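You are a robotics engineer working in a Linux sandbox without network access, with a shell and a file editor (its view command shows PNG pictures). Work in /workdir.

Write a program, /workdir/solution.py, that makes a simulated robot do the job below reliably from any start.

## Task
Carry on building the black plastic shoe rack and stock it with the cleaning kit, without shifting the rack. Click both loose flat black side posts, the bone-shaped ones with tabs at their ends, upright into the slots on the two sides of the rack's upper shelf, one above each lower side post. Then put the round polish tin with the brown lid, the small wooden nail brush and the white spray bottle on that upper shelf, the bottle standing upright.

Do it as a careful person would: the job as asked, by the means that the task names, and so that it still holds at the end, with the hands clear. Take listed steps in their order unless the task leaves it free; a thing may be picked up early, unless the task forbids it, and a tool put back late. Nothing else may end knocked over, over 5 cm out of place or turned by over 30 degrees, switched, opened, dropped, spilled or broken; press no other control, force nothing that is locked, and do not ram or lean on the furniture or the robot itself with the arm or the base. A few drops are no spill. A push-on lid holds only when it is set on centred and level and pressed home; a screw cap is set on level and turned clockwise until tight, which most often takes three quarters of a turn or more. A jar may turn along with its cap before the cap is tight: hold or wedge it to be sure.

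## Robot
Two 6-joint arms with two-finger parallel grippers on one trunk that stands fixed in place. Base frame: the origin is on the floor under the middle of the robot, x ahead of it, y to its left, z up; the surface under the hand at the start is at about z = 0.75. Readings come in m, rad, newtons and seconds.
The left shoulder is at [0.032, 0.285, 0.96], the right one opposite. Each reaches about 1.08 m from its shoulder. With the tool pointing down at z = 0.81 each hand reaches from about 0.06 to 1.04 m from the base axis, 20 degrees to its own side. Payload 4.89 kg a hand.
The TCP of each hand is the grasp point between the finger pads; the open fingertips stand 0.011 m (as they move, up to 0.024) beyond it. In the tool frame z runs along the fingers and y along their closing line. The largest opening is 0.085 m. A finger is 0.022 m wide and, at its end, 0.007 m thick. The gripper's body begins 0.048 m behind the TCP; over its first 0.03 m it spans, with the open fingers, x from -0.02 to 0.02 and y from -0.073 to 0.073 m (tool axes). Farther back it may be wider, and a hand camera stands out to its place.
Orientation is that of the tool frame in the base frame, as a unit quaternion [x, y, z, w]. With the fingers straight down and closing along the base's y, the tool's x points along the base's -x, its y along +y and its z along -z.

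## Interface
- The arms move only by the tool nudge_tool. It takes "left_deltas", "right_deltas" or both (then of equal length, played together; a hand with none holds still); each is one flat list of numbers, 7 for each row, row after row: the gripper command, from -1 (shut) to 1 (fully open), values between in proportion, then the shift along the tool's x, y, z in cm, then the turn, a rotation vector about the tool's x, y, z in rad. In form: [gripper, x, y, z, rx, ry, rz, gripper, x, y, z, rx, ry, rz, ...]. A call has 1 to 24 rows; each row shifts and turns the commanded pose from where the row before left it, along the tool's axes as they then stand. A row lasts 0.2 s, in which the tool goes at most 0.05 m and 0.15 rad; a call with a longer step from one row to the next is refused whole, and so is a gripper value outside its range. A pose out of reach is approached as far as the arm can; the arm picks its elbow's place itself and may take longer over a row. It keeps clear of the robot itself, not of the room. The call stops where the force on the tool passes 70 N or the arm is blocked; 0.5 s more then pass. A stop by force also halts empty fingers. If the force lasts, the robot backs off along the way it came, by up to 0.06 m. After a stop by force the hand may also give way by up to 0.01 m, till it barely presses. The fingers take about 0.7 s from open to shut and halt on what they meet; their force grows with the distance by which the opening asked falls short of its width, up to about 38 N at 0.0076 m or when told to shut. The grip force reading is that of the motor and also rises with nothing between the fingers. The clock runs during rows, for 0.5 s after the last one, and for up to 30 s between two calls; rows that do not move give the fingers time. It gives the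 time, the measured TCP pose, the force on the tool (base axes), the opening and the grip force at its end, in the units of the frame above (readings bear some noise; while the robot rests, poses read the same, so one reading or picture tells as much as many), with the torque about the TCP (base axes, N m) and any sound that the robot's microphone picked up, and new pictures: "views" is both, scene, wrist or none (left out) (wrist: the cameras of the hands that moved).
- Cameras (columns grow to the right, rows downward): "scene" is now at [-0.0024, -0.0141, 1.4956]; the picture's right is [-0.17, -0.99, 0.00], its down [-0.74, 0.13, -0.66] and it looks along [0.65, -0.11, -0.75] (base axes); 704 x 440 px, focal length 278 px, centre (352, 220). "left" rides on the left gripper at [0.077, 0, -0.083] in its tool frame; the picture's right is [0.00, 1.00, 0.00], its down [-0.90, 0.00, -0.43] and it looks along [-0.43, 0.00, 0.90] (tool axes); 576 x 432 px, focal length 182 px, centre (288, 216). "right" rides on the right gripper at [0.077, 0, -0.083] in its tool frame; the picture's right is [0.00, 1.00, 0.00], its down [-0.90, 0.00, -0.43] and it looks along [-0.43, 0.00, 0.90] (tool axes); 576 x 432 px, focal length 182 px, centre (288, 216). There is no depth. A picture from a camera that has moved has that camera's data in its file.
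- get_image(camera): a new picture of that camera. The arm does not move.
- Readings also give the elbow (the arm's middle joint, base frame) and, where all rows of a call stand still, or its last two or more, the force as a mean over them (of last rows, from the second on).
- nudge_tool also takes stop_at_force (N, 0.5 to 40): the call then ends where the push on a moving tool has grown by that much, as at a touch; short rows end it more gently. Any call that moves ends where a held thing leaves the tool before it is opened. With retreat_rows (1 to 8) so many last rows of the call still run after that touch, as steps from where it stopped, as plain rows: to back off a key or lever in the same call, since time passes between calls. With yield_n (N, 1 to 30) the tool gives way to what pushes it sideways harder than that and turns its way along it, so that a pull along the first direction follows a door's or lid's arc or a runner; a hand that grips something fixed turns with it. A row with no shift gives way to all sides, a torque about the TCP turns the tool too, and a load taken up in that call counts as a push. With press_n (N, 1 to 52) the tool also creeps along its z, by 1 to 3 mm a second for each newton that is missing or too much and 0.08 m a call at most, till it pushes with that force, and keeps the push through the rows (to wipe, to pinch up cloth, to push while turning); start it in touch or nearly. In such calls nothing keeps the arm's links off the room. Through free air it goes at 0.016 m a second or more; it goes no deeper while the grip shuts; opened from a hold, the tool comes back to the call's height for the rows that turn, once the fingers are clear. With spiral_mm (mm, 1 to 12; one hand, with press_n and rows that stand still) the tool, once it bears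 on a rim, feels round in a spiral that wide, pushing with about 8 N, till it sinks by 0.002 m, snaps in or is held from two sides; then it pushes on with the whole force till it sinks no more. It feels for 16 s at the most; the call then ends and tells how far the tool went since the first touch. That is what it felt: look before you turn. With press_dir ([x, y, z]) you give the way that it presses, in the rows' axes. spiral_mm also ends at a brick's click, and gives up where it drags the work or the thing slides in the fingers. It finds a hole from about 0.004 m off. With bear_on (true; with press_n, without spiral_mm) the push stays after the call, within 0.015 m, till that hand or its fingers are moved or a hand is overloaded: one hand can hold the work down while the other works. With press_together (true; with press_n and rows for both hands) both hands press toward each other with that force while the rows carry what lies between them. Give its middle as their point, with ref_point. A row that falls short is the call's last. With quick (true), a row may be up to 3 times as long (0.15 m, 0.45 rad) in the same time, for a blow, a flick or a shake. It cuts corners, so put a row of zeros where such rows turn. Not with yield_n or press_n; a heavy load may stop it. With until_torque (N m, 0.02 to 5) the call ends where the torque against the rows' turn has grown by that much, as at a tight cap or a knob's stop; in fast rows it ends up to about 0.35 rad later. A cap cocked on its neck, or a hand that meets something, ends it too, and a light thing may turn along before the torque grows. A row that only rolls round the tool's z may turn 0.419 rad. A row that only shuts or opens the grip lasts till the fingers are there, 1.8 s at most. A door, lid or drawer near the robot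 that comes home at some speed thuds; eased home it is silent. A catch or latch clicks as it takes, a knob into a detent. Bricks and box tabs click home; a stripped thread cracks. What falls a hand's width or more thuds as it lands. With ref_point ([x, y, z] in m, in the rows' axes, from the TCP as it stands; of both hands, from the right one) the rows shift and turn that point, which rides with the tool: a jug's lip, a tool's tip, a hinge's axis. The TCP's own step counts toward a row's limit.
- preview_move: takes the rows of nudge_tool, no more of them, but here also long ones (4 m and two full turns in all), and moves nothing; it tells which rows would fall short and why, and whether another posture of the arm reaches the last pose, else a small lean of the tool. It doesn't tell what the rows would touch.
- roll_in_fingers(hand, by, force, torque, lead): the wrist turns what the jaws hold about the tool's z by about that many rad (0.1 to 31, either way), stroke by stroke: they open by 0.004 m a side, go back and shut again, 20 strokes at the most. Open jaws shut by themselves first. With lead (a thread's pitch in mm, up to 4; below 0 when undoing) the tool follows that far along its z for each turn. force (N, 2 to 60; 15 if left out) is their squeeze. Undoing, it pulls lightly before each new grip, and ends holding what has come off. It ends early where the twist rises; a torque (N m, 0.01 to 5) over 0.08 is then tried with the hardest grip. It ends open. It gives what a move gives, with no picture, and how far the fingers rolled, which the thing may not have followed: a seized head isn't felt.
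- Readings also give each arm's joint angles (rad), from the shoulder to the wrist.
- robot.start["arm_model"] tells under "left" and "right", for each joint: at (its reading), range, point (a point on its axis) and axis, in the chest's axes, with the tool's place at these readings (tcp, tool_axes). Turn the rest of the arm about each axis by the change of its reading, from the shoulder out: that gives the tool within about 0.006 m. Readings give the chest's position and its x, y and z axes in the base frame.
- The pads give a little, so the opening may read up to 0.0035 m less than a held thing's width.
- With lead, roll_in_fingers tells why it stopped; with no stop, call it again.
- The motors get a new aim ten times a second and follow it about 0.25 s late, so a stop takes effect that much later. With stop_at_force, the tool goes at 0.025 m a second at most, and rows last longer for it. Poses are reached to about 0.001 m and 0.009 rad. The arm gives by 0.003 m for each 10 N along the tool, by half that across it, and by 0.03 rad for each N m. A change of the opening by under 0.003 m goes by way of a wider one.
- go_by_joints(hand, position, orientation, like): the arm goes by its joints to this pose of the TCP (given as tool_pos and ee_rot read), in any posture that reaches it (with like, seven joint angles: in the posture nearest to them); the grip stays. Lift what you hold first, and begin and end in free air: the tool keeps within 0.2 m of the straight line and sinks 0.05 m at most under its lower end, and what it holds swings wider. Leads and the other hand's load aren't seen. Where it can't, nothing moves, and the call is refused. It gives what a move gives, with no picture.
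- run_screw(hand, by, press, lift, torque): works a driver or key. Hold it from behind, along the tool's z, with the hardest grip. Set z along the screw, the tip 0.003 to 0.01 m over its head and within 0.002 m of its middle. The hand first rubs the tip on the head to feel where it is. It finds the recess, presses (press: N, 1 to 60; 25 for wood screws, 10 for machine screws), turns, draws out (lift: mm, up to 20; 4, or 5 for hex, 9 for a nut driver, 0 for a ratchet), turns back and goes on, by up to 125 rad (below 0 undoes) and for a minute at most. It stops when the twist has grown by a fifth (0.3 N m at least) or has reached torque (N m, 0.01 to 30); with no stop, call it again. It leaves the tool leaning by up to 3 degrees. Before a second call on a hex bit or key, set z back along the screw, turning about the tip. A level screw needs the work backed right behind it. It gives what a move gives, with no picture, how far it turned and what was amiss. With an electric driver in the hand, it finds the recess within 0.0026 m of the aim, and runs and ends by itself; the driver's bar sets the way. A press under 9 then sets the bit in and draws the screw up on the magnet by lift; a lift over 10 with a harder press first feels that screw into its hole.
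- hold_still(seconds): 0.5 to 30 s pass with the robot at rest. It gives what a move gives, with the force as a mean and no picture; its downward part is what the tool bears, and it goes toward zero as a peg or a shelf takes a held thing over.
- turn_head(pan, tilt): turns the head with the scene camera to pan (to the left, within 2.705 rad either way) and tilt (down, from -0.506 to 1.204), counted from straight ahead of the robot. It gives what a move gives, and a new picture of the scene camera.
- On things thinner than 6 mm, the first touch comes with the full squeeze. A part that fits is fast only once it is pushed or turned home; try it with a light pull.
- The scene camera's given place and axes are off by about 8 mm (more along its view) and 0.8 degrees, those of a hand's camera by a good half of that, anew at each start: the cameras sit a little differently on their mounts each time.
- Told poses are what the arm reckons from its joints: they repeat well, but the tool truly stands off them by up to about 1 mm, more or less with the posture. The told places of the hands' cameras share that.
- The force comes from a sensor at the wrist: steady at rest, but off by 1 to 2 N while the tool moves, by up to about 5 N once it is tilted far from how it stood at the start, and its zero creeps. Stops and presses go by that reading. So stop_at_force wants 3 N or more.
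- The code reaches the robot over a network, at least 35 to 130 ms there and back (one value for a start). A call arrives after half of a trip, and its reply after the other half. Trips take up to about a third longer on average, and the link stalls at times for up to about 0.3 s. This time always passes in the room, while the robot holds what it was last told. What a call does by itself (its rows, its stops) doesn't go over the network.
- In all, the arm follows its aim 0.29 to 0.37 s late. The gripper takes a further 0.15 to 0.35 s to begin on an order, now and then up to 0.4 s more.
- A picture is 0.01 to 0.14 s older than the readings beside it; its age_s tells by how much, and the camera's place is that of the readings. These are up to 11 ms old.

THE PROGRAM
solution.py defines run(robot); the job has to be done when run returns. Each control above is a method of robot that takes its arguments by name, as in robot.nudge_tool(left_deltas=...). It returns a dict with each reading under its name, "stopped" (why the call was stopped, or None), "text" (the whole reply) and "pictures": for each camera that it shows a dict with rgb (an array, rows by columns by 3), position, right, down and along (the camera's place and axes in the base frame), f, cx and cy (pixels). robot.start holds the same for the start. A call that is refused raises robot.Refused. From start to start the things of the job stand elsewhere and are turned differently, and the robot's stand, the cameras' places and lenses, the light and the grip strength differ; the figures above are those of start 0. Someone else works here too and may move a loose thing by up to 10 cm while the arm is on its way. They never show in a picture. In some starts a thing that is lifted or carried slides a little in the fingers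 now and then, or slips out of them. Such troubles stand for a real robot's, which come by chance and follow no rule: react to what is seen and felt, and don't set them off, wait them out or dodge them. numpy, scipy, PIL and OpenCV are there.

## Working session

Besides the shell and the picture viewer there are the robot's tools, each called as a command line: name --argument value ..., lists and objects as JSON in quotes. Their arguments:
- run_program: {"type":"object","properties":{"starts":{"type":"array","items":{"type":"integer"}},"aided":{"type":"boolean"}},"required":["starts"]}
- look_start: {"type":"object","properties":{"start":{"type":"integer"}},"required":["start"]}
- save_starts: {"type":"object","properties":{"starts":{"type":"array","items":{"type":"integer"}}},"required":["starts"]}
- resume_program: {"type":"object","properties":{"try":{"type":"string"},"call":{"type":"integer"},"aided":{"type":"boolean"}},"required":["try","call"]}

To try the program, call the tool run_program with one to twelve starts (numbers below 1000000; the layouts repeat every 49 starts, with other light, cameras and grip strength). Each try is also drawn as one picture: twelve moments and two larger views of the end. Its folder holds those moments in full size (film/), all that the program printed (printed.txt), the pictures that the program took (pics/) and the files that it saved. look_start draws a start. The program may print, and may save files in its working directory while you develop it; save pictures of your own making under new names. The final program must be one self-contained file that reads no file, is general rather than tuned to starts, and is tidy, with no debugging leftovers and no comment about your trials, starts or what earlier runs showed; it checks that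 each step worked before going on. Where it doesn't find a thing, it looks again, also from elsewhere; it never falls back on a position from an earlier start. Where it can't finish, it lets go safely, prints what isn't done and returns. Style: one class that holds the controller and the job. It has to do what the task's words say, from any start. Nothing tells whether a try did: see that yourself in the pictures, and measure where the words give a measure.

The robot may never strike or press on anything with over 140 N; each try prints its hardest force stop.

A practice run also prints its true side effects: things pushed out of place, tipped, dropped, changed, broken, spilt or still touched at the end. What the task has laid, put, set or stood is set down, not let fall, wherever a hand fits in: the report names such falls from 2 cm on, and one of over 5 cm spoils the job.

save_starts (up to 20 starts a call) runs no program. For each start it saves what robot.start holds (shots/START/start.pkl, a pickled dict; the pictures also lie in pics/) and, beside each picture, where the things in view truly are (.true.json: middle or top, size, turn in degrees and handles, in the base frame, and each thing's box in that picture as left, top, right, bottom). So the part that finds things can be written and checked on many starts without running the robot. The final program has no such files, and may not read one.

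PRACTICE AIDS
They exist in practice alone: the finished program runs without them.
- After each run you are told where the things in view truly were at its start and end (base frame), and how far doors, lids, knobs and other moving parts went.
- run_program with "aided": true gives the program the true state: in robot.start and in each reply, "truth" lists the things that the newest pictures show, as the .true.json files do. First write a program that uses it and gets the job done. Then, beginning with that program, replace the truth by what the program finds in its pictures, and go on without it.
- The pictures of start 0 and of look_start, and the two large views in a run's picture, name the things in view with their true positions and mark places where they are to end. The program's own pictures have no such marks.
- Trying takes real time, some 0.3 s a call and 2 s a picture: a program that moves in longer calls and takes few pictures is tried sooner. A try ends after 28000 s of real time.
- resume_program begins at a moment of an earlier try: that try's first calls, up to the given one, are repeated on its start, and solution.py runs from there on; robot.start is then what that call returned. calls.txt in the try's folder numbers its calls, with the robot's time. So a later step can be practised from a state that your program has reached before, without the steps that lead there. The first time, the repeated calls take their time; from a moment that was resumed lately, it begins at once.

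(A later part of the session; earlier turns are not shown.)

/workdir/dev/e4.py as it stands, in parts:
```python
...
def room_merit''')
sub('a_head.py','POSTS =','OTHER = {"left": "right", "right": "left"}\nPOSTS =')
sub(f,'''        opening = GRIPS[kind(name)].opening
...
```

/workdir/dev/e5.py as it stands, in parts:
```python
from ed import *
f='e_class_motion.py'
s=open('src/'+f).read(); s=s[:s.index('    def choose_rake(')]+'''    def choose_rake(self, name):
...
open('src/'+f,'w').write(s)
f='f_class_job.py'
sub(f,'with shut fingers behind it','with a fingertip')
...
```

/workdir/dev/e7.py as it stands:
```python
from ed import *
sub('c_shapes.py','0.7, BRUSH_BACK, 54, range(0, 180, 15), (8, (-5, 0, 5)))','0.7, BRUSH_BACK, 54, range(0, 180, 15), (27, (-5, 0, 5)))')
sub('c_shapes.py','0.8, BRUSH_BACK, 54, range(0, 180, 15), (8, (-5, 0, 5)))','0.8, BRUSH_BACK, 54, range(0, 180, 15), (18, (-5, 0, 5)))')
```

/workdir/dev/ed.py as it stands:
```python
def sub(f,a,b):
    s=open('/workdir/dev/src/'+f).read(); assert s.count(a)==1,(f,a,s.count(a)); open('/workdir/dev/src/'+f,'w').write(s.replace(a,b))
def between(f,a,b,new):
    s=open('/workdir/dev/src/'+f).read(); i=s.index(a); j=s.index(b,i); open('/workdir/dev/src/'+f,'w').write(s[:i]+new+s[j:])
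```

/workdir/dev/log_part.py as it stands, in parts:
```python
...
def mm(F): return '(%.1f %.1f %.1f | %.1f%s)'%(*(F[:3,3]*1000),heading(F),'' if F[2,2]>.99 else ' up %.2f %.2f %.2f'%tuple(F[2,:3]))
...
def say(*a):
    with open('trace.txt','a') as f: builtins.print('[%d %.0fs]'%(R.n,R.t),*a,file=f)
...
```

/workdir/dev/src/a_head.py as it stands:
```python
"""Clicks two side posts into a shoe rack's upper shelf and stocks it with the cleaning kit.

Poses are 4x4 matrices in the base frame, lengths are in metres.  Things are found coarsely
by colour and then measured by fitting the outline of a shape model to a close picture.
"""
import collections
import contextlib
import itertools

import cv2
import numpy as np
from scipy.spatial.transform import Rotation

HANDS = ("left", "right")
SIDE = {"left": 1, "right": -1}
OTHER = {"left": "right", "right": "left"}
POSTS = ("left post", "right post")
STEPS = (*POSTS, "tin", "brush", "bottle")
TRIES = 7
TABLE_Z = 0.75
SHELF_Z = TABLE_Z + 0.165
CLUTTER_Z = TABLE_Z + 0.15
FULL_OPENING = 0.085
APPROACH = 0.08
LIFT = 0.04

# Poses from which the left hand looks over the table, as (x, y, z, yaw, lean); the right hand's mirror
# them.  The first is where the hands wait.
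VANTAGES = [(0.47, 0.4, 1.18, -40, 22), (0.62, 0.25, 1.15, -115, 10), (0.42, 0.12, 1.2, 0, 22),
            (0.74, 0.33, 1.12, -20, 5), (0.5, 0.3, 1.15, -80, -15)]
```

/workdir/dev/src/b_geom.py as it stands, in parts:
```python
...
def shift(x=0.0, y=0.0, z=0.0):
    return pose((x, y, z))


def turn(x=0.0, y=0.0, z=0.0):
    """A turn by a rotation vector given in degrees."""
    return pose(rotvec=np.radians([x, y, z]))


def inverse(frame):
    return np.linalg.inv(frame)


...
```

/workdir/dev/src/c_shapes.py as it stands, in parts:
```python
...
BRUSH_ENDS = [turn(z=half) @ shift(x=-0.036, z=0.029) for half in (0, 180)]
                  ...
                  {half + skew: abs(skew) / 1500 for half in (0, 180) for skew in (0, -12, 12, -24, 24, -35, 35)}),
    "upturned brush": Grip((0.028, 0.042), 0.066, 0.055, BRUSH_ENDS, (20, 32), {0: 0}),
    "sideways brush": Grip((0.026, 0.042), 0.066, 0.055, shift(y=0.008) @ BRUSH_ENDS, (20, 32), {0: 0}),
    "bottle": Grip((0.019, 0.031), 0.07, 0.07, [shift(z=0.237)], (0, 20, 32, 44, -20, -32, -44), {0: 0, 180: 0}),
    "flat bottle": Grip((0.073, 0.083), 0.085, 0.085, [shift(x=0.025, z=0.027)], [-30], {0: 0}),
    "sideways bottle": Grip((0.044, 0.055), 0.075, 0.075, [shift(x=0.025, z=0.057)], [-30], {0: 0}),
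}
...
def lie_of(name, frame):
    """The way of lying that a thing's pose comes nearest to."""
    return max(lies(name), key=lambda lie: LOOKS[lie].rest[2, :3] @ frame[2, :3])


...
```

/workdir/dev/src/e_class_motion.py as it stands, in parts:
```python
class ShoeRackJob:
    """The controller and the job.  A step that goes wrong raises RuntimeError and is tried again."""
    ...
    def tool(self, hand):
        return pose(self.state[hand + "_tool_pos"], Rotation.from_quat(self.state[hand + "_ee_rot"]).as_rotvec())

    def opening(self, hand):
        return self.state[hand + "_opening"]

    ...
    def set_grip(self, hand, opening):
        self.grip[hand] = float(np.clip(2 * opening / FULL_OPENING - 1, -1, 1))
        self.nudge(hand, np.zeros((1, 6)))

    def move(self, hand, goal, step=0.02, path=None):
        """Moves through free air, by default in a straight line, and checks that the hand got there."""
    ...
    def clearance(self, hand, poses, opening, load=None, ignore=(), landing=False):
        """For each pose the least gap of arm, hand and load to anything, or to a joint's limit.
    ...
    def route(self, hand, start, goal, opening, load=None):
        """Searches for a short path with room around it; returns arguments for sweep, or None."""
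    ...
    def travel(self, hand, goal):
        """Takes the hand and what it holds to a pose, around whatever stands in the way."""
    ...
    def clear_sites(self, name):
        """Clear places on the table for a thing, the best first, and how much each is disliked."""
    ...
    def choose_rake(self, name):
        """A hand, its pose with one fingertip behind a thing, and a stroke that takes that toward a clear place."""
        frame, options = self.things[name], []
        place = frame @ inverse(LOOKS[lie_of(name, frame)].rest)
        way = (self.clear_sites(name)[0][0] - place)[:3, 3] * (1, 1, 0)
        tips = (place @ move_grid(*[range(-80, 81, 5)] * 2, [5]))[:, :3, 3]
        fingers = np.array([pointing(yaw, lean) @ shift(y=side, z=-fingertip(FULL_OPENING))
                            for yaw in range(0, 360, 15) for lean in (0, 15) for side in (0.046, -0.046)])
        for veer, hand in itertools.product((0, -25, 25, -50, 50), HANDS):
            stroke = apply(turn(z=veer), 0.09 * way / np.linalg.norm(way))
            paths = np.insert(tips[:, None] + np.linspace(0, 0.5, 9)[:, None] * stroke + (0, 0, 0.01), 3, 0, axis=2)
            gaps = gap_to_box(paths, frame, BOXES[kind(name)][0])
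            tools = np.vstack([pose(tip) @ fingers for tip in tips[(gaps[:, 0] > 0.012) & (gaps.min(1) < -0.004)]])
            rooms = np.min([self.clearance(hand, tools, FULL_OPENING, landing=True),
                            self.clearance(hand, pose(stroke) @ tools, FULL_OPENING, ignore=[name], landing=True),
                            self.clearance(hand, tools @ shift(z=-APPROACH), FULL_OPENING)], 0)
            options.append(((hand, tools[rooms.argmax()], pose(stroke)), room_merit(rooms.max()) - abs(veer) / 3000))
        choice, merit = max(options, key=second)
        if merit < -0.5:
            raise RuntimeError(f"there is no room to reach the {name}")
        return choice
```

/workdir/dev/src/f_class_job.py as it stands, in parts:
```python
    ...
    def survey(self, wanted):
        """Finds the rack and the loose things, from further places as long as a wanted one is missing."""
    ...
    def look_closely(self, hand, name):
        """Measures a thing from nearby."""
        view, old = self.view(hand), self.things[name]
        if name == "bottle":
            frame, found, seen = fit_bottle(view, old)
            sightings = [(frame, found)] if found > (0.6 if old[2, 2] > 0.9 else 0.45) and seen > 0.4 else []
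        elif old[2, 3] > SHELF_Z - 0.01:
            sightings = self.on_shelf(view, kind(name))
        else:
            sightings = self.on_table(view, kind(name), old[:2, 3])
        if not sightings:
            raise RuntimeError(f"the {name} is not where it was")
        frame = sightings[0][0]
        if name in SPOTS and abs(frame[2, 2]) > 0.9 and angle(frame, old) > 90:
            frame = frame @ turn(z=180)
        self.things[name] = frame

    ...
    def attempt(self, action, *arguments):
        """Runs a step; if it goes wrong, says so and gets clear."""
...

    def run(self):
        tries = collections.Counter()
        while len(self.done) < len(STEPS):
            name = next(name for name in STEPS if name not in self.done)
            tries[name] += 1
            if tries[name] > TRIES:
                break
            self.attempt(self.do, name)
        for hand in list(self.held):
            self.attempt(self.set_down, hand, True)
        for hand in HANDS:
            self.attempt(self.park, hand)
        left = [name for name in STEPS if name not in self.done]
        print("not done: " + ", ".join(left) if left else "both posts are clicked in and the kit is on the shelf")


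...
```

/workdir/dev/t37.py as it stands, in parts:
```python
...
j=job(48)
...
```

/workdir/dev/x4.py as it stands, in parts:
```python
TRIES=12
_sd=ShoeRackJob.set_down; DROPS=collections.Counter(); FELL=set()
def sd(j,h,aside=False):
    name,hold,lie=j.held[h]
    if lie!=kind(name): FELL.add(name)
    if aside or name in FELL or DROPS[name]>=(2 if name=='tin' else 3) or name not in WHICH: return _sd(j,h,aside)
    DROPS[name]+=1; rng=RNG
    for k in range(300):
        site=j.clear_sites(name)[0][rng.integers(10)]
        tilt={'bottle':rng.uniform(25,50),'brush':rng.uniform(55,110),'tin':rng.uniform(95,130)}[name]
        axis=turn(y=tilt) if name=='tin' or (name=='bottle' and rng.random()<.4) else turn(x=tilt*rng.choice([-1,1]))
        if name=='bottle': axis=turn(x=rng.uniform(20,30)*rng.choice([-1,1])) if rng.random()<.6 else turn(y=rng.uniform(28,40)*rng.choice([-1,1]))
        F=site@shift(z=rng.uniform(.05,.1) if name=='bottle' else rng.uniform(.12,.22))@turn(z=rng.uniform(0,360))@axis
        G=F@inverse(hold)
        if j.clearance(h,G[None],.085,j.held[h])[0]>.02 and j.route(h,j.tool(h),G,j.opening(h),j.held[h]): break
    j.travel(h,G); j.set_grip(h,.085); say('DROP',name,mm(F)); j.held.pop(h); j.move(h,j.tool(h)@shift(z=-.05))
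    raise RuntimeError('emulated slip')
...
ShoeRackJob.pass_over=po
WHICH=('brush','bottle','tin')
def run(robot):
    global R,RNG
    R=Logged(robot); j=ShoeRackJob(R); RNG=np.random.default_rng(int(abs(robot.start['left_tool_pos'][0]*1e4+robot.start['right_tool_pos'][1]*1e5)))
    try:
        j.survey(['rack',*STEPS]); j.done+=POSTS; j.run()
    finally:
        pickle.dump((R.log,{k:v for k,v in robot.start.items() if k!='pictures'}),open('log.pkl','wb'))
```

```bash
cd /workdir/dev; cat > e8.py <<'E'
from ed import *
sub('c_shapes.py','0.055, BRUSH_ENDS, (20, 32), {0: 0})','0.055, BRUSH_ENDS, (8, 20, 32), {0: 0})')
sub('c_shapes.py','@ BRUSH_ENDS, (20, 32), {0: 0})','@ BRUSH_ENDS, (8, 20, 32), {0: 0})')
sub('c_shapes.py','z=0.027)], [-30],','z=0.027)], (-30, -10, 15),')
sub('c_shapes.py','z=0.057)], [-30],','z=0.057)], (-30, -10, 15),')
sub('f_class_job.py','''        if name == "bottle":
            raise RuntimeError("there is no room to grip the bottle")
''','''        if self.things[name][2, 3] > SHELF_Z - 0.01 or lie_of(name, self.things[name]) == "bottle":
            raise RuntimeError(f"there is no room to grip the {name}")
''')
sub('e_class_motion.py','range(-80, 81, 5)','range(-90, 91, 6)')
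between('f_class_job.py','    def run(self):','        for hand in list(self.held)','''    def run(self):
        tries = collections.Counter()
        while len(self.done) < len(STEPS):
            name = next(name for name in STEPS if name not in self.done)
            tries[name] += 1
            if tries[name] > TRIES:
                break
            self.attempt(self.do, name)
            if len(self.done) == len(STEPS):
                self.attempt(self.survey, ["rack"])
''')
sub('a_head.py','TRIES = 7','TRIES = 10')
s=open('x4.py').read()
s=s.replace("TRIES=12","TRIES=14").replace("WHICH=('brush','bottle','tin')","""WHICH=('brush','bottle','tin')
_ci=ShoeRackJob.click_in
def ci(j,h):
    name,hold,lie=j.held[h]; rng=RNG
    if DROPS[name]: return _ci(j,h)
    DROPS[name]+=1
    for k in range(300):
        F=j.clear_sites(name)[0][rng.integers(10)]@shift(z=rng.uniform(.15,.25))@turn(z=rng.uniform(0,360))@turn(y=rng.uniform(90,110)); G=F@inverse(hold)
        if j.clearance(h,G[None],.085,j.held[h])[0]>.02 and j.route(h,j.tool(h),G,j.opening(h),j.held[h]): break
    j.travel(h,G); j.set_grip(h,.085); say('DROP',name,mm(F)); j.held.pop(h); j.move(h,j.tool(h)@shift(z=-.05))
    raise RuntimeError('emulated slip')
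ShoeRackJob.click_in=ci""")
s=s.replace("        j.survey(['rack',*STEPS]); j.done+=POSTS; j.run()","""        global WHICH
        mode=int(RNG.integers(4)); say('MODE',mode); j.survey(['rack',*STEPS])
        if mode==0: globals()['STEPS']=POSTS
        else: j.done+=[*POSTS,*(),] ; WHICH=[('tin','brush'),('bottle',),('brush','bottle')][mode-1]
        if mode==1: globals()['STEPS']=STEPS[:4]
        j.run()""")
s=s.replace("(2 if name=='tin' else 3)","2").replace("rng.uniform(20,30)*","rng.uniform(28,40)*").replace("rng.uniform(95,130)","rng.uniform(100,120)").replace("rng.uniform(.12,.22))","rng.uniform(.15,.3))")
open('x4.py','w').write(s)
E
python3 e8.py; python3 t37.py | tail -15 | cut -c1-150;  sh exp.sh x4.py
```

```text
upturned brush left [0.493 0.006 1.148] [-0.557 -0.693  0.458] [ 0.471  0.823 -0.318] gap 0.025 True True 2.9s
upturned brush (0.5, -0.1, 100) None
upturned brush left [0.5   0.047 1.13 ] [-0.702 -0.393  0.594] [ 0.633  0.575 -0.518] gap 0.025 True True 2.3s
sideways brush left [0.468 0.076 1.034] [-0.773 -0.266 -0.576] [ 0.466  0.462 -0.755] gap 0.028 True True 2.9s
sideways brush (0.5, -0.1, 100) None
sideways brush left [ 0.502 -0.089  1.104] [ 0.669 -0.535 -0.517] [-0.334  0.464 -0.82 ] gap 0.028 True True 2.2s
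upturned tin left [0.545 0.09  1.087] [-0.702 -0.605  0.376] [ 0.702  0.605 -0.376] gap 0.044 True True 2.6s
upturned tin (0.5, -0.1, 100) None
upturned tin left [0.545 0.09  1.087] [-0.702 -0.605  0.376] [ 0.702  0.605 -0.376] gap 0.044 True True 2.1s
flat bottle left [ 0.53 -0.28  0.75] 1.0 -0.014 [ 0.75   0.433 -0.5  ] True 1.4s
flat bottle right [ 0.53 -0.28  0.75] 1.0 -0.014 [-0.     0.866 -0.5  ] True 1.8s
flat bottle left [ 0.53 -0.28  0.75] 1.0 -0.014 [ 0.75   0.433 -0.5  ] True 1.4s
sideways bottle left [ 0.53 -0.28  0.75] 1.0 -0.014 [ 0.75   0.433 -0.5  ] True 1.4s
sideways bottle right [ 0.53 -0.28  0.75] 1.0 -0.014 [ 0.433  0.75  -0.5  ] True 1.7s
sideways bottle left [ 0.53 -0.28  0.75] 1.0 -0.014 [ 0.75   0.433 -0.5  ] True 1.3s
```

run_program --starts '[31,32,33,34,35,36,37,38,39,40,42,43]'

```text
start 31: the program crashed; ended at 122 s after 50 calls; force stops 0; side effects: none; picture: runs/022_start31/film.png
truly, at the start (base frame, m): middle rack shelf middle [0.842, -0.077, 0.906], turned -88.0 degrees; brown shoe polish tin middle [0.67, 0.37, 0.76], turned -90.0 degrees; middle rack shelf top [0.842, -0.077, 0.915], turned -88.0 degrees; nail brush middle [0.93, 0.194, 0.767], turned -177.0 degrees; shoe cleaner spray bottle middle [0.536, -0.033, 0.872], turned 130.0 degrees; spray trigger middle [0.553, -0.053, 0.948], turned to -0.0 degrees (shut 0.0, open 20.0); loose side post middle [0.489, 0.243, 0.754], turned -80.0 degrees
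truly, at the end (base frame, m): middle rack shelf middle [0.842, -0.078, 0.906], turned -88.0 degrees; brown shoe polish tin middle [0.67, 0.37, 0.76], turned -90.0 degrees; middle rack shelf top [0.842, -0.078, 0.915], turned -88.0 degrees; nail brush middle [0.93, 0.194, 0.767], turned -177.0 degrees; shoe cleaner spray bottle middle [0.536, -0.033, 0.872], turned 130.0 degrees; spray trigger middle [0.553, -0.053, 0.948], turned to -0.0 degrees (shut 0.0, open 20.0)
truly, parts that move: spray trigger turns from 0 (shut) to 20 (open) degrees: -0 at the start, -0 to -0 on the way, -0 at the end
[14] there is no free path for the left hand
[44] emulated slip
Traceback (most recent call last):
  File "solution.py", line 1306, in run
    j.run()
    ~~~~~^^
  File "solution.py", line 1194, in run
    self.attempt(self.do, name)
    ~~~~~~~~~~~~^^^^^^^^^^^^^^^
  File "solution.py", line 1181, in attempt
    action(*arguments)
    ~~~~~~^^^^^^^^^^^^
  File "solution.py", line 1149, in do
    return self.make_room(name)
           ~~~~~~~~~~~~~~^^^^^^
  File "solution.py", line 1142, in make_room
    return self.rake(name)
           ~~~~~~~~~^^^^^^
  File "solution.py", line 1119, in rake
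    hand, goal, stroke = self.choose_rake(name)
                         ~~~~~~~~~~~~~~~~^^^^^^
  File "solution.py", line 847, in choose_rake
    tools = np.vstack([pose(tip) @ fingers for tip in tips[(gaps[:, 0] > 0.012) & (gaps.min(1) < -0.004)]])
ValueError: need at least one array to concatenate

start 32: the program ran to its end; ended at 610 s after 157 calls; force stops 0; side effects: nail brush tipped; nail brush was dropped, not set down; nail brush was let fall 17 cm into its place; picture: runs/022_start32/film.png
truly, at the start (base frame, m): middle rack shelf middle [0.842, -0.127, 0.906], turned -88.0 degrees; brown shoe polish tin middle [0.67, 0.32, 0.76], turned -90.0 degrees; middle rack shelf top [0.842, -0.127, 0.915], turned -88.0 degrees; nail brush middle [0.902, 0.132, 0.767], turned 40.0 degrees; shoe cleaner spray bottle middle [0.437, -0.092, 0.872], turned -180.0 degrees; spray trigger middle [0.464, -0.092, 0.948], turned to -0.0 degrees (shut 0.0, open 20.0); loose side post middle [0.489, 0.193, 0.754], turned -80.0 degrees
truly, at the end (base frame, m): middle rack shelf middle [0.841, -0.127, 0.906], turned -88.0 degrees; brown shoe polish tin middle [0.77, -0.172, 0.925], turned -149.0 degrees; middle rack shelf top [0.841, -0.127, 0.915], turned -88.0 degrees; nail brush middle [0.908, 0.371, 0.768], turned 145.0 degrees; shoe cleaner spray bottle middle [0.437, -0.092, 0.872], turned -180.0 degrees; spray trigger middle [0.464, -0.092, 0.948], turned to -0.0 degrees (shut 0.0, open 20.0); loose side post middle [0.487, -0.365, 0.754], turned 110.0 degrees; brown polish lid middle [0.77, -0.172, 0.934], turned -149.0 degrees
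truly, parts that move: spray trigger turns from 0 (shut) to 20 (open) degrees: -0 at the start, -0 to -0 on the way, -0 at the end
[13] there is no free path for the left hand
[14] there is no free path for the left hand
[37] emulated slip
[157] not done: brush

start 33: the program ran to its end; ended at 328 s after 67 calls; force stops 0; side effects: nail brush tipped; nail brush was dropped, not set down; nail brush was let fall 17 cm into its place; picture: runs/022_start33/film.png
truly, at the start (base frame, m): middle rack shelf middle [0.892, -0.027, 0.906], turned -88.0 degrees; brown shoe polish tin middle [0.72, 0.42, 0.76], turned -90.0 degrees; middle rack shelf top [0.892, -0.027, 0.915], turned -88.0 degrees; nail brush middle [0.775, 0.241, 0.767], turned 62.0 degrees; shoe cleaner spray bottle middle [0.469, -0.071, 0.872], turned -76.0 degrees; spray trigger middle [0.462, -0.045, 0.948], turned to -0.0 degrees (shut 0.0, open 20.0)
truly, at the end (base frame, m): middle rack shelf middle [0.891, -0.027, 0.906], turned -88.0 degrees; brown shoe polish tin middle [0.819, -0.074, 0.925], turned -89.0 degrees; middle rack shelf top [0.891, -0.027, 0.915], turned -88.0 degrees; nail brush middle [1.078, 0.341, 0.767], turned 85.0 degrees; shoe cleaner spray bottle middle [0.469, -0.071, 0.872], turned -76.0 degrees; spray trigger middle [0.462, -0.045, 0.948], turned to -0.0 degrees (shut 0.0, open 20.0); loose side post middle [0.539, 0.293, 0.754], turned -80.0 degrees
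truly, parts that move: spray trigger turns from 0 (shut) to 20 (open) degrees: -0 at the start, -0 to -0 on the way, -0 at the end
[37] emulated slip
[43] there is no room to reach the brush
[45] there is no room to reach the brush
[47] there is no room to reach the brush
[49] there is no room to reach the brush
[51] there is no room to reach the brush
[53] there is no room to reach the brush
[55] there is no room to reach the brush
[57] there is no room to reach the brush
[59] there is no room to reach the brush
[61] there is no room to reach the brush
[63] there is no room to reach the brush
[65] there is no room to reach the brush
[67] there is no room to reach the brush
[67] not done: brush, bottle

start 34: the program crashed; ended at 130 s after 50 calls; force stops 0; side effects: none; picture: runs/022_start34/film.png
truly, at the start (base frame, m): middle rack shelf middle [0.892, -0.127, 0.906], turned -88.0 degrees; brown shoe polish tin middle [0.72, 0.32, 0.76], turned -90.0 degrees; middle rack shelf top [0.892, -0.127, 0.915], turned -88.0 degrees; nail brush middle [0.957, 0.102, 0.767], turned 171.0 degrees; shoe cleaner spray bottle middle [0.623, -0.068, 0.872], turned -162.0 degrees; spray trigger middle [0.648, -0.06, 0.948], turned to -0.0 degrees (shut 0.0, open 20.0)
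truly, at the end (base frame, m): middle rack shelf middle [0.892, -0.127, 0.906], turned -88.0 degrees; brown shoe polish tin middle [0.72, 0.32, 0.76], turned -90.0 degrees; middle rack shelf top [0.892, -0.127, 0.915], turned -88.0 degrees; nail brush middle [0.957, 0.102, 0.767], turned 171.0 degrees; shoe cleaner spray bottle middle [0.623, -0.068, 0.872], turned -162.0 degrees; spray trigger middle [0.648, -0.06, 0.948], turned to -0.0 degrees (shut 0.0, open 20.0)
truly, parts that move: spray trigger turns from 0 (shut) to 20 (open) degrees: -0 at the start, -0 to -0 on the way, -0 at the end
[14] there is no free path for the left hand
[44] emulated slip
Traceback (most recent call last):
  File "solution.py", line 1306, in run
    j.run()
    ~~~~~^^
  File "solution.py", line 1194, in run
    self.attempt(self.do, name)
    ~~~~~~~~~~~~^^^^^^^^^^^^^^^
  File "solution.py", line 1181, in attempt
    action(*arguments)
    ~~~~~~^^^^^^^^^^^^
  File "solution.py", line 1149, in do
    return self.make_room(name)
           ~~~~~~~~~~~~~~^^^^^^
  File "solution.py", line 1142, in make_room
    return self.rake(name)
           ~~~~~~~~~^^^^^^
  File "solution.py", line 1119, in rake
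    hand, goal, stroke = self.choose_rake(name)
                         ~~~~~~~~~~~~~~~~^^^^^^
  File "solution.py", line 847, in choose_rake
    tools = np.vstack([pose(tip) @ fingers for tip in tips[(gaps[:, 0] > 0.012) & (gaps.min(1) < -0.004)]])
ValueError: need at least one array to concatenate

start 35: the program ran to its end; ended at 183 s after 77 calls; force stops 0; side effects: none; picture: runs/022_start35/film.png
truly, at the start (base frame, m): middle rack shelf middle [0.792, -0.077, 0.906], turned -88.0 degrees; brown shoe polish tin middle [0.62, 0.37, 0.76], turned -90.0 degrees; middle rack shelf top [0.792, -0.077, 0.915], turned -88.0 degrees; nail brush middle [0.808, 0.26, 0.767], turned 28.0 degrees; shoe cleaner spray bottle middle [0.36, -0.075, 0.872], turned -106.0 degrees; spray trigger middle [0.367, -0.049, 0.948], turned to -0.0 degrees (shut 0.0, open 20.0); lower side post middle [0.741, -0.2, 0.832], turned -88.0 degrees
truly, at the end (base frame, m): middle rack shelf middle [0.793, -0.077, 0.906], turned -88.0 degrees; brown shoe polish tin middle [0.62, 0.37, 0.76], turned -90.0 degrees; middle rack shelf top [0.793, -0.077, 0.915], turned -88.0 degrees; nail brush middle [0.808, 0.26, 0.767], turned 28.0 degrees; shoe cleaner spray bottle middle [0.36, -0.075, 0.872], turned -106.0 degrees; loose side post middle [0.743, -0.2, 0.98], turned -88.0 degrees; spray trigger middle [0.367, -0.049, 0.948], turned to -0.0 degrees (shut 0.0, open 20.0); brown polish lid middle [0.62, 0.37, 0.769], turned -90.0 degrees
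truly, parts that move: spray trigger turns from 0 (shut) to 20 (open) degrees: -0 at the start, -0 to -0 on the way, -0 at the end
[14] there is no free path for the left hand
[47] the right hand did not get through
[77] both posts are clicked in and the kit is on the shelf

start 36: the program ran to its end; ended at 281 s after 91 calls; force stops 0; side effects: none; picture: runs/022_start36/film.png
truly, at the start (base frame, m): middle rack shelf middle [0.892, -0.027, 0.906], turned -88.0 degrees; brown shoe polish tin middle [0.72, 0.42, 0.76], turned -90.0 degrees; middle rack shelf top [0.892, -0.027, 0.915], turned -88.0 degrees; nail brush middle [0.852, 0.389, 0.767], turned 71.0 degrees; shoe cleaner spray bottle middle [0.596, -0.104, 0.872], turned -93.0 degrees; spray trigger middle [0.598, -0.077, 0.948], turned to -0.0 degrees (shut 0.0, open 20.0)
truly, at the end (base frame, m): middle rack shelf middle [0.891, -0.027, 0.906], turned -88.0 degrees; brown shoe polish tin middle [0.818, -0.075, 0.925], turned -89.0 degrees; middle rack shelf top [0.891, -0.027, 0.915], turned -88.0 degrees; nail brush middle [0.877, 0.014, 0.932], turned 16.0 degrees; shoe cleaner spray bottle middle [0.596, -0.104, 0.872], turned -93.0 degrees; spray trigger middle [0.598, -0.077, 0.948], turned to -0.0 degrees (shut 0.0, open 20.0); loose side post middle [0.539, 0.293, 0.754], turned -80.0 degrees
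truly, parts that move: spray trigger turns from 0 (shut) to 20 (open) degrees: -0 at the start, -0 to -0 on the way, -0 at the end
[13] there is no free path for the left hand
[14] there is no free path for the left hand
[31] the brush is not in the fingers
[47] emulated slip
[91] both posts are clicked in and the kit is on the shelf

start 37: the program ran to its end; ended at 276 s after 93 calls; force stops 0; side effects: none; picture: runs/022_start37/film.png
truly, at the start (base frame, m): middle rack shelf middle [0.842, -0.077, 0.906], turned -88.0 degrees; brown shoe polish tin middle [0.67, 0.37, 0.76], turned -90.0 degrees; middle rack shelf top [0.842, -0.077, 0.915], turned -88.0 degrees; nail brush middle [0.984, 0.19, 0.767], turned -58.0 degrees; shoe cleaner spray bottle middle [0.56, -0.131, 0.872], turned 121.0 degrees; spray trigger middle [0.574, -0.154, 0.948], turned to -0.0 degrees (shut 0.0, open 20.0); lower side post middle [0.791, -0.2, 0.832], turned -88.0 degrees; loose side post middle [0.487, -0.315, 0.754], turned 110.0 degrees; loose side post middle [0.489, 0.243, 0.754], turned -80.0 degrees
truly, at the end (base frame, m): middle rack shelf middle [0.841, -0.077, 0.906], turned -88.0 degrees; brown shoe polish tin middle [0.765, -0.124, 0.925], turned -91.0 degrees; middle rack shelf top [0.841, -0.077, 0.915], turned -88.0 degrees; nail brush middle [0.828, -0.037, 0.932], turned 122.0 degrees; shoe cleaner spray bottle middle [0.56, -0.131, 0.872], turned 121.0 degrees; spray trigger middle [0.574, -0.154, 0.948], turned to -0.0 degrees (shut 0.0, open 20.0); loose side post middle [0.487, -0.315, 0.754], turned 110.0 degrees
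truly, parts that move: spray trigger turns from 0 (shut) to 20 (open) degrees: -0 at the start, -0 to -0 on the way, -0 at the end
[13] there is no free path for the left hand
[14] there is no free path for the left hand
[32] the brush is not in the fingers
[48] the left hand did not get through
[55] the left hand did not get through
[93] both posts are clicked in and the kit is on the shelf

start 38: the program crashed; ended at 129 s after 51 calls; force stops 0; side effects: none; picture: runs/022_start38/film.png
truly, at the start (base frame, m): middle rack shelf middle [0.892, -0.077, 0.906], turned -88.0 degrees; brown shoe polish tin middle [0.72, 0.37, 0.76], turned -90.0 degrees; middle rack shelf top [0.892, -0.077, 0.915], turned -88.0 degrees; nail brush middle [0.903, 0.359, 0.767], turned 88.0 degrees; shoe cleaner spray bottle middle [0.626, -0.081, 0.872], turned 6.0 degrees; spray trigger middle [0.599, -0.083, 0.948], turned to -0.0 degrees (shut 0.0, open 20.0)
truly, at the end (base frame, m): middle rack shelf middle [0.892, -0.077, 0.906], turned -88.0 degrees; brown shoe polish tin middle [0.72, 0.37, 0.76], turned -90.0 degrees; middle rack shelf top [0.892, -0.077, 0.915], turned -88.0 degrees; nail brush middle [0.903, 0.359, 0.767], turned 88.0 degrees; shoe cleaner spray bottle middle [0.626, -0.081, 0.872], turned 6.0 degrees; spray trigger middle [0.599, -0.083, 0.948], turned to -0.0 degrees (shut 0.0, open 20.0)
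truly, parts that move: spray trigger turns from 0 (shut) to 20 (open) degrees: -0 at the start, -0 to -0 on the way, -0 at the end
[14] there is no free path for the left hand
[45] emulated slip
Traceback (most recent call last):
  File "solution.py", line 1306, in run
    j.run()
    ~~~~~^^
  File "solution.py", line 1194, in run
    self.attempt(self.do, name)
    ~~~~~~~~~~~~^^^^^^^^^^^^^^^
  File "solution.py", line 1181, in attempt
    action(*arguments)
    ~~~~~~^^^^^^^^^^^^
  File "solution.py", line 1149, in do
    return self.make_room(name)
           ~~~~~~~~~~~~~~^^^^^^
  File "solution.py", line 1142, in make_room
    return self.rake(name)
           ~~~~~~~~~^^^^^^
  File "solution.py", line 1119, in rake
    hand, goal, stroke = self.choose_rake(name)
                         ~~~~~~~~~~~~~~~~^^^^^^
  File "solution.py", line 847, in choose_rake
    tools = np.vstack([pose(tip) @ fingers for tip in tips[(gaps[:, 0] > 0.012) & (gaps.min(1) < -0.004)]])
ValueError: need at least one array to concatenate

start 39: the program ran to its end; ended at 186 s after 75 calls; force stops 0; side effects: none; picture: runs/022_start39/film.png
truly, at the start (base frame, m): middle rack shelf middle [0.842, -0.027, 0.906], turned -88.0 degrees; brown shoe polish tin middle [0.67, 0.42, 0.76], turned -90.0 degrees; middle rack shelf top [0.842, -0.027, 0.915], turned -88.0 degrees; nail brush middle [0.718, 0.275, 0.767], turned -123.0 degrees; shoe cleaner spray bottle middle [0.473, -0.069, 0.872], turned -141.0 degrees; spray trigger middle [0.493, -0.052, 0.948], turned to -0.0 degrees (shut 0.0, open 20.0); loose side post middle [0.487, -0.265, 0.754], turned 110.0 degrees; lower side post middle [0.791, -0.15, 0.832], turned -88.0 degrees
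truly, at the end (base frame, m): middle rack shelf middle [0.842, -0.027, 0.906], turned -88.0 degrees; brown shoe polish tin middle [0.67, 0.42, 0.76], turned -90.0 degrees; middle rack shelf top [0.842, -0.027, 0.915], turned -88.0 degrees; nail brush middle [0.718, 0.275, 0.767], turned -123.0 degrees; shoe cleaner spray bottle middle [0.473, -0.069, 0.872], turned -141.0 degrees; spray trigger middle [0.493, -0.052, 0.948], turned to -0.0 degrees (shut 0.0, open 20.0)
truly, parts that move: spray trigger turns from 0 (shut) to 20 (open) degrees: -0 at the start, -0 to -0 on the way, -0 at the end
[14] there is no free path for the left hand
[44] emulated slip
[75] both posts are clicked in and the kit is on the shelf

start 40: the program ran to its end; ended at 198 s after 83 calls; force stops 0; side effects: none; picture: runs/022_start40/film.png
truly, at the start (base frame, m): middle rack shelf middle [0.892, -0.077, 0.906], turned -88.0 degrees; brown shoe polish tin middle [0.72, 0.37, 0.76], turned -90.0 degrees; middle rack shelf top [0.892, -0.077, 0.915], turned -88.0 degrees; nail brush middle [0.793, 0.275, 0.767], turned 29.0 degrees; shoe cleaner spray bottle middle [0.662, -0.065, 0.872], turned -87.0 degrees; spray trigger middle [0.66, -0.038, 0.948], turned to -0.0 degrees (shut 0.0, open 20.0)
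truly, at the end (base frame, m): middle rack shelf middle [0.891, -0.078, 0.906], turned -88.0 degrees; brown shoe polish tin middle [0.72, 0.37, 0.76], turned -90.0 degrees; middle rack shelf top [0.891, -0.078, 0.915], turned -88.0 degrees; nail brush middle [0.793, 0.275, 0.767], turned 29.0 degrees; shoe cleaner spray bottle middle [0.662, -0.065, 0.872], turned -87.0 degrees
truly, parts that move: spray trigger turns from 0 (shut) to 20 (open) degrees: -0 at the start, -0 to -0 on the way, -0 at the end
[14] there is no free path for the left hand
[45] the right hand did not get through
[83] both posts are clicked in and the kit is on the shelf

start 42: the program ran to its end; ended at 245 s after 101 calls; force stops 0; side effects: none; picture: runs/022_start42/film.png
truly, at the start (base frame, m): middle rack shelf middle [0.792, -0.127, 0.906], turned -88.0 degrees; brown shoe polish tin middle [0.62, 0.32, 0.76], turned -90.0 degrees; middle rack shelf top [0.792, -0.127, 0.915], turned -88.0 degrees; nail brush middle [0.711, 0.37, 0.767], turned -116.0 degrees; shoe cleaner spray bottle middle [0.568, -0.144, 0.872], turned 27.0 degrees; spray trigger middle [0.545, -0.156, 0.948], turned to -0.0 degrees (shut 0.0, open 20.0); lower side post middle [0.741, -0.25, 0.832], turned -88.0 degrees
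truly, at the end (base frame, m): middle rack shelf middle [0.791, -0.127, 0.906], turned -88.0 degrees; brown shoe polish tin middle [0.62, 0.32, 0.76], turned -90.0 degrees; middle rack shelf top [0.791, -0.127, 0.915], turned -88.0 degrees; nail brush middle [0.711, 0.37, 0.767], turned -116.0 degrees; shoe cleaner spray bottle middle [0.568, -0.144, 0.872], turned 27.0 degrees; spray trigger middle [0.545, -0.156, 0.948], turned to -0.0 degrees (shut 0.0, open 20.0); loose side post middle [0.741, -0.247, 0.98], turned 92.0 degrees; brown polish lid middle [0.62, 0.32, 0.769], turned -90.0 degrees
truly, parts that move: spray trigger turns from 0 (shut) to 20 (open) degrees: -0 at the start, -0 to -0 on the way, -0 at the end
[18] the left hand did not get through
[63] emulated slip
[101] both posts are clicked in and the kit is on the shelf

start 43: the program crashed; ended at 239 s after 84 calls; force stops 0; side effects: spray tipped; spray was dropped, not set down; shoe cleaner spray bottle was let fall 15 cm into its place; picture: runs/022_start43/film.png
truly, at the start (base frame, m): middle rack shelf middle [0.842, -0.077, 0.906], turned -88.0 degrees; brown shoe polish tin middle [0.67, 0.37, 0.76], turned -90.0 degrees; middle rack shelf top [0.842, -0.077, 0.915], turned -88.0 degrees; nail brush middle [0.849, 0.148, 0.767], turned 168.0 degrees; shoe cleaner spray bottle middle [0.39, -0.058, 0.872], turned 3.0 degrees; spray trigger middle [0.363, -0.059, 0.948], turned to -0.0 degrees (shut 0.0, open 20.0); loose side post middle [0.487, -0.315, 0.754], turned 110.0 degrees
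truly, at the end (base frame, m): middle rack shelf middle [0.842, -0.079, 0.906], turned -88.0 degrees; brown shoe polish tin middle [0.774, -0.123, 0.925], turned -84.0 degrees; middle rack shelf top [0.842, -0.079, 0.915], turned -88.0 degrees; nail brush middle [0.834, -0.034, 0.932], turned -58.0 degrees; shoe cleaner spray bottle middle [0.759, 0.072, 0.775], turned 131.0 degrees; loose side post middle [0.487, -0.315, 0.754], turned 110.0 degrees
truly, parts that move: spray trigger turns from 0 (shut) to 20 (open) degrees: -0 at the start, -0 to -0 on the way, -0 at the end
[33] emulated slip
[78] emulated slip
Traceback (most recent call last):
  File "solution.py", line 1306, in run
    j.run()
    ~~~~~^^
  File "solution.py", line 1194, in run
    self.attempt(self.do, name)
    ~~~~~~~~~~~~^^^^^^^^^^^^^^^
  File "solution.py", line 1181, in attempt
    action(*arguments)
    ~~~~~~^^^^^^^^^^^^
  File "solution.py", line 1149, in do
    return self.make_room(name)
           ~~~~~~~~~~~~~~^^^^^^
  File "solution.py", line 1142, in make_room
    return self.rake(name)
           ~~~~~~~~~^^^^^^
  File "solution.py", line 1119, in rake
    hand, goal, stroke = self.choose_rake(name)
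                         ~~~~~~~~~~~~~~~~^^^^^^
  File "solution.py", line 847, in choose_rake
    tools = np.vstack([pose(tip) @ fingers for tip in tips[(gaps[:, 0] > 0.012) & (gaps.min(1) < -0.004)]])
ValueError: need at least one array to concatenate
```

```bash
cd /workdir; for s in 31 34 38 42 39; do echo == $s; sed -n '/DROP\|not get through/,$p' runs/022_start$s/trace.txt | grep -v "feel False\|changed by as much" | sed 's/; the commanded pose is now the measured one//; s/ cal \[.*//' | cut -c1-170 | head -24; done
```

```text
== 31
[43 109s] DROP right post (741.8 -349.4 910.1 | 88.9 up -1.00 0.00 -0.05)
[44 111s] PRINT emulated slip
[50 121s] survey right post(749.9 -322.2 752.6 | -98.0)
[50 121s] grasp right post None
[50 121s] grasp right post None
[50 121s] grasp right post None
[50 121s] grasp right post None
== 34
[43 117s] DROP right post (792.3 -393.9 957.9 | 78.5 up -1.00 0.00 -0.02)
[44 119s] PRINT emulated slip
[50 130s] survey right post(836.1 -339.7 752.6 | -135.0)
[50 130s] grasp right post None
[50 130s] grasp right post None
[50 130s] grasp right post None
[50 130s] grasp right post None
== 38
[44 115s] DROP right post (953.5 -342.2 959.2 | 80.2 up -1.00 0.00 -0.07)
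[45 117s] PRINT emulated slip
[51 128s] survey right post(948.9 -321.2 752.6 | -157.9)
[51 128s] grasp right post None
[51 128s] grasp right post None
[51 128s] grasp right post None
[51 128s] grasp right post None
== 42
[17 48s] DROP left post (773.0 127.8 985.9 | 78.8 up -1.00 0.00 -0.08)
[18 49s] PRINT the left hand did not get through
[24 59s] survey left post(793.7 126.4 752.6 | -86.6)
[24 59s] grasp left post ('left', 'post', 18, 0)
[26 69s] close left post (793.8 126.5 752.6 | -86.2) [-0.1, 0.2, 0.0, 0.0, 0.0, 0.4]
[32 80s] inhand 0.89 [-0.0, -0.1, -0.3, -0.3, 0.0, -0.1] open 0.0424
[36 96s] inhand 0.81 [0.0, -0.0, 0.0, -0.0, 0.0, 0.0] open 0.0424
[38 99s] inhand 0.84 [0.0, -0.0, 0.0, -0.0, 0.0, 0.0] open 0.0424
[38 99s] slots 1.00 [-3.9, -2.7]
[42 109s]    !  stopped in row 10 (left hand): it sank and bears again, or is held from two sides the left tool went since the first touch: [-0.0002, -0.0002, -0.0015] he
[42 109s] let go [-1.1, 0.2, 0.9, -0.0, 2.1, -0.1] open 0.0424 [4.6, -6.7, 4.3]
[46 114s] standing 0.73 1.00 [0.3, 0.2, -0.4, 0.1, -0.0, -0.3]
[50 124s] survey
[50 124s] grasp right post ('right', 'post', 18, 0)
[52 133s] close right post (437.7 -364.7 752.6 | 13.1) [-1.1, -1.7, 0.0, 0.0, 0.0, -0.1]
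[58 144s] inhand 0.95 [-1.4, 0.1, 0.1, -0.3, -0.3, -0.0] open 0.0424
[62 161s] DROP right post (733.0 -432.2 967.2 | 68.5 up -0.99 0.00 -0.14)
[63 163s] PRINT emulated slip
[69 174s] survey right post(738.1 -462.3 752.6 | -117.9)
[69 174s] grasp right post ('right', 'post', 18, 0)
[72 187s] close right post (736.9 -464.6 752.6 | -118.0) [2.6, 0.0, 0.0, 0.0, 0.0, -0.1]
[78 198s] inhand 0.94 [0.7, 0.1, -0.3, 0.1, 0.5, -0.0] open 0.0428
[81 207s] inhand 0.89 [-0.0, -0.0, -0.0, 0.0, -0.0, 0.0] open 0.0428
[83 210s] inhand 0.87 [-0.0, -0.0, -0.0, 0.0, -0.0, 0.0] open 0.0428
== 39
[43 113s] DROP right post (702.6 -295.1 932.0 | 118.9 up -0.99 0.00 -0.15)
[44 115s] PRINT emulated slip
[50 125s] survey right post(689.5 -235.9 752.6 | -66.0)
[50 125s] grasp right post ('right', 'post', 18, 0)
[52 136s] close right post (687.8 -235.3 752.6 | -66.2) [-1.2, -1.3, 0.0, 0.0, 0.0, -0.2]
[58 147s] inhand 0.90 [-0.2, -0.2, 0.5, 0.4, -0.2, -0.0] open 0.0424
[61 158s] inhand 0.85 [0.0, 0.0, 0.0, -0.0, 0.0, 0.0] open 0.0424
[63 161s] inhand 0.87 [0.0, 0.0, 0.0, -0.0, 0.0, 0.0] open 0.0424
[63 161s] slots 1.00 [-0.4, 1.2]
[67 171s]    !  stopped in row 10 (right hand): it sank and bears again, or is held from two sides the right tool went since the first touch: [0.0002, 0.0, -0.0017] heard
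[67 171s] let go [-1.4, 1.2, 0.4, -0.0, 2.3, -0.0] open 0.0424 [0.4, -1.9, -0.4]
[71 176s] standing 0.77 1.00 [-0.1, 0.7, 0.3, -0.6, -0.4, 0.1]
[75 186s] survey
[75 186s] PRINT both posts are clicked in and the kit is on the shelf
```

```bash
cd /workdir; ls dev dev/src; wc -l dev/src/*; cat dev/build.sh
```

```text
dev:
ba.py
base.py
build.sh
cal0.pkl
cal1.py
cal2.pkl
cal2.py
cal3.pkl
cal3.py
cal4.py
cal5.py
collect.py
drops.pkl
e1.py
e2.py
e3.py
e4.py
e5.py
e6.py
e7.py
e8.py
ed.py
exp.sh
kin.py
lay.pkl
lay.py
lib.py
log_part.py
m0.png
m1.png
m2.png
m3.png
m4.png
mont.py
odd.py
plan1.py
plan2.py
posts.pkl
show.py
src
src_v1
summ.py
summ2.py
t1.py
t10.py
t2.py
t20.py
t21.py
t22.py
t23.py
t24.py
t25.py
t26.py
t27.py
t28.py
t29.py
t3.py
t30.py
t31.py
t32.py
t33.py
t34.py
t35.py
t36.py
t37.py
t38.py
t39.py
t4.py
t40.py
t41.py
t5.py
t6.py
t7.py
t8.py
t9.py
v.png
vis.py
x1.py
x2.py
x3.py
x4.py

dev/src:
a_head.py
b_geom.py
c_shapes.py
d_vision.py
e_class_motion.py
f_class_job.py
   31 dev/src/a_head.py
  147 dev/src/b_geom.py
  151 dev/src/c_shapes.py
  285 dev/src/d_vision.py
  241 dev/src/e_class_motion.py
  351 dev/src/f_class_job.py
 1206 total
cd /workdir/dev; cat src/[a-z]_*.py > /workdir/solution.py; [ "$1" = final ] || cat log_part.py >> /workdir/solution.py; python3 -m py_compile /workdir/solution.py; wc -l /workdir/solution.py
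```

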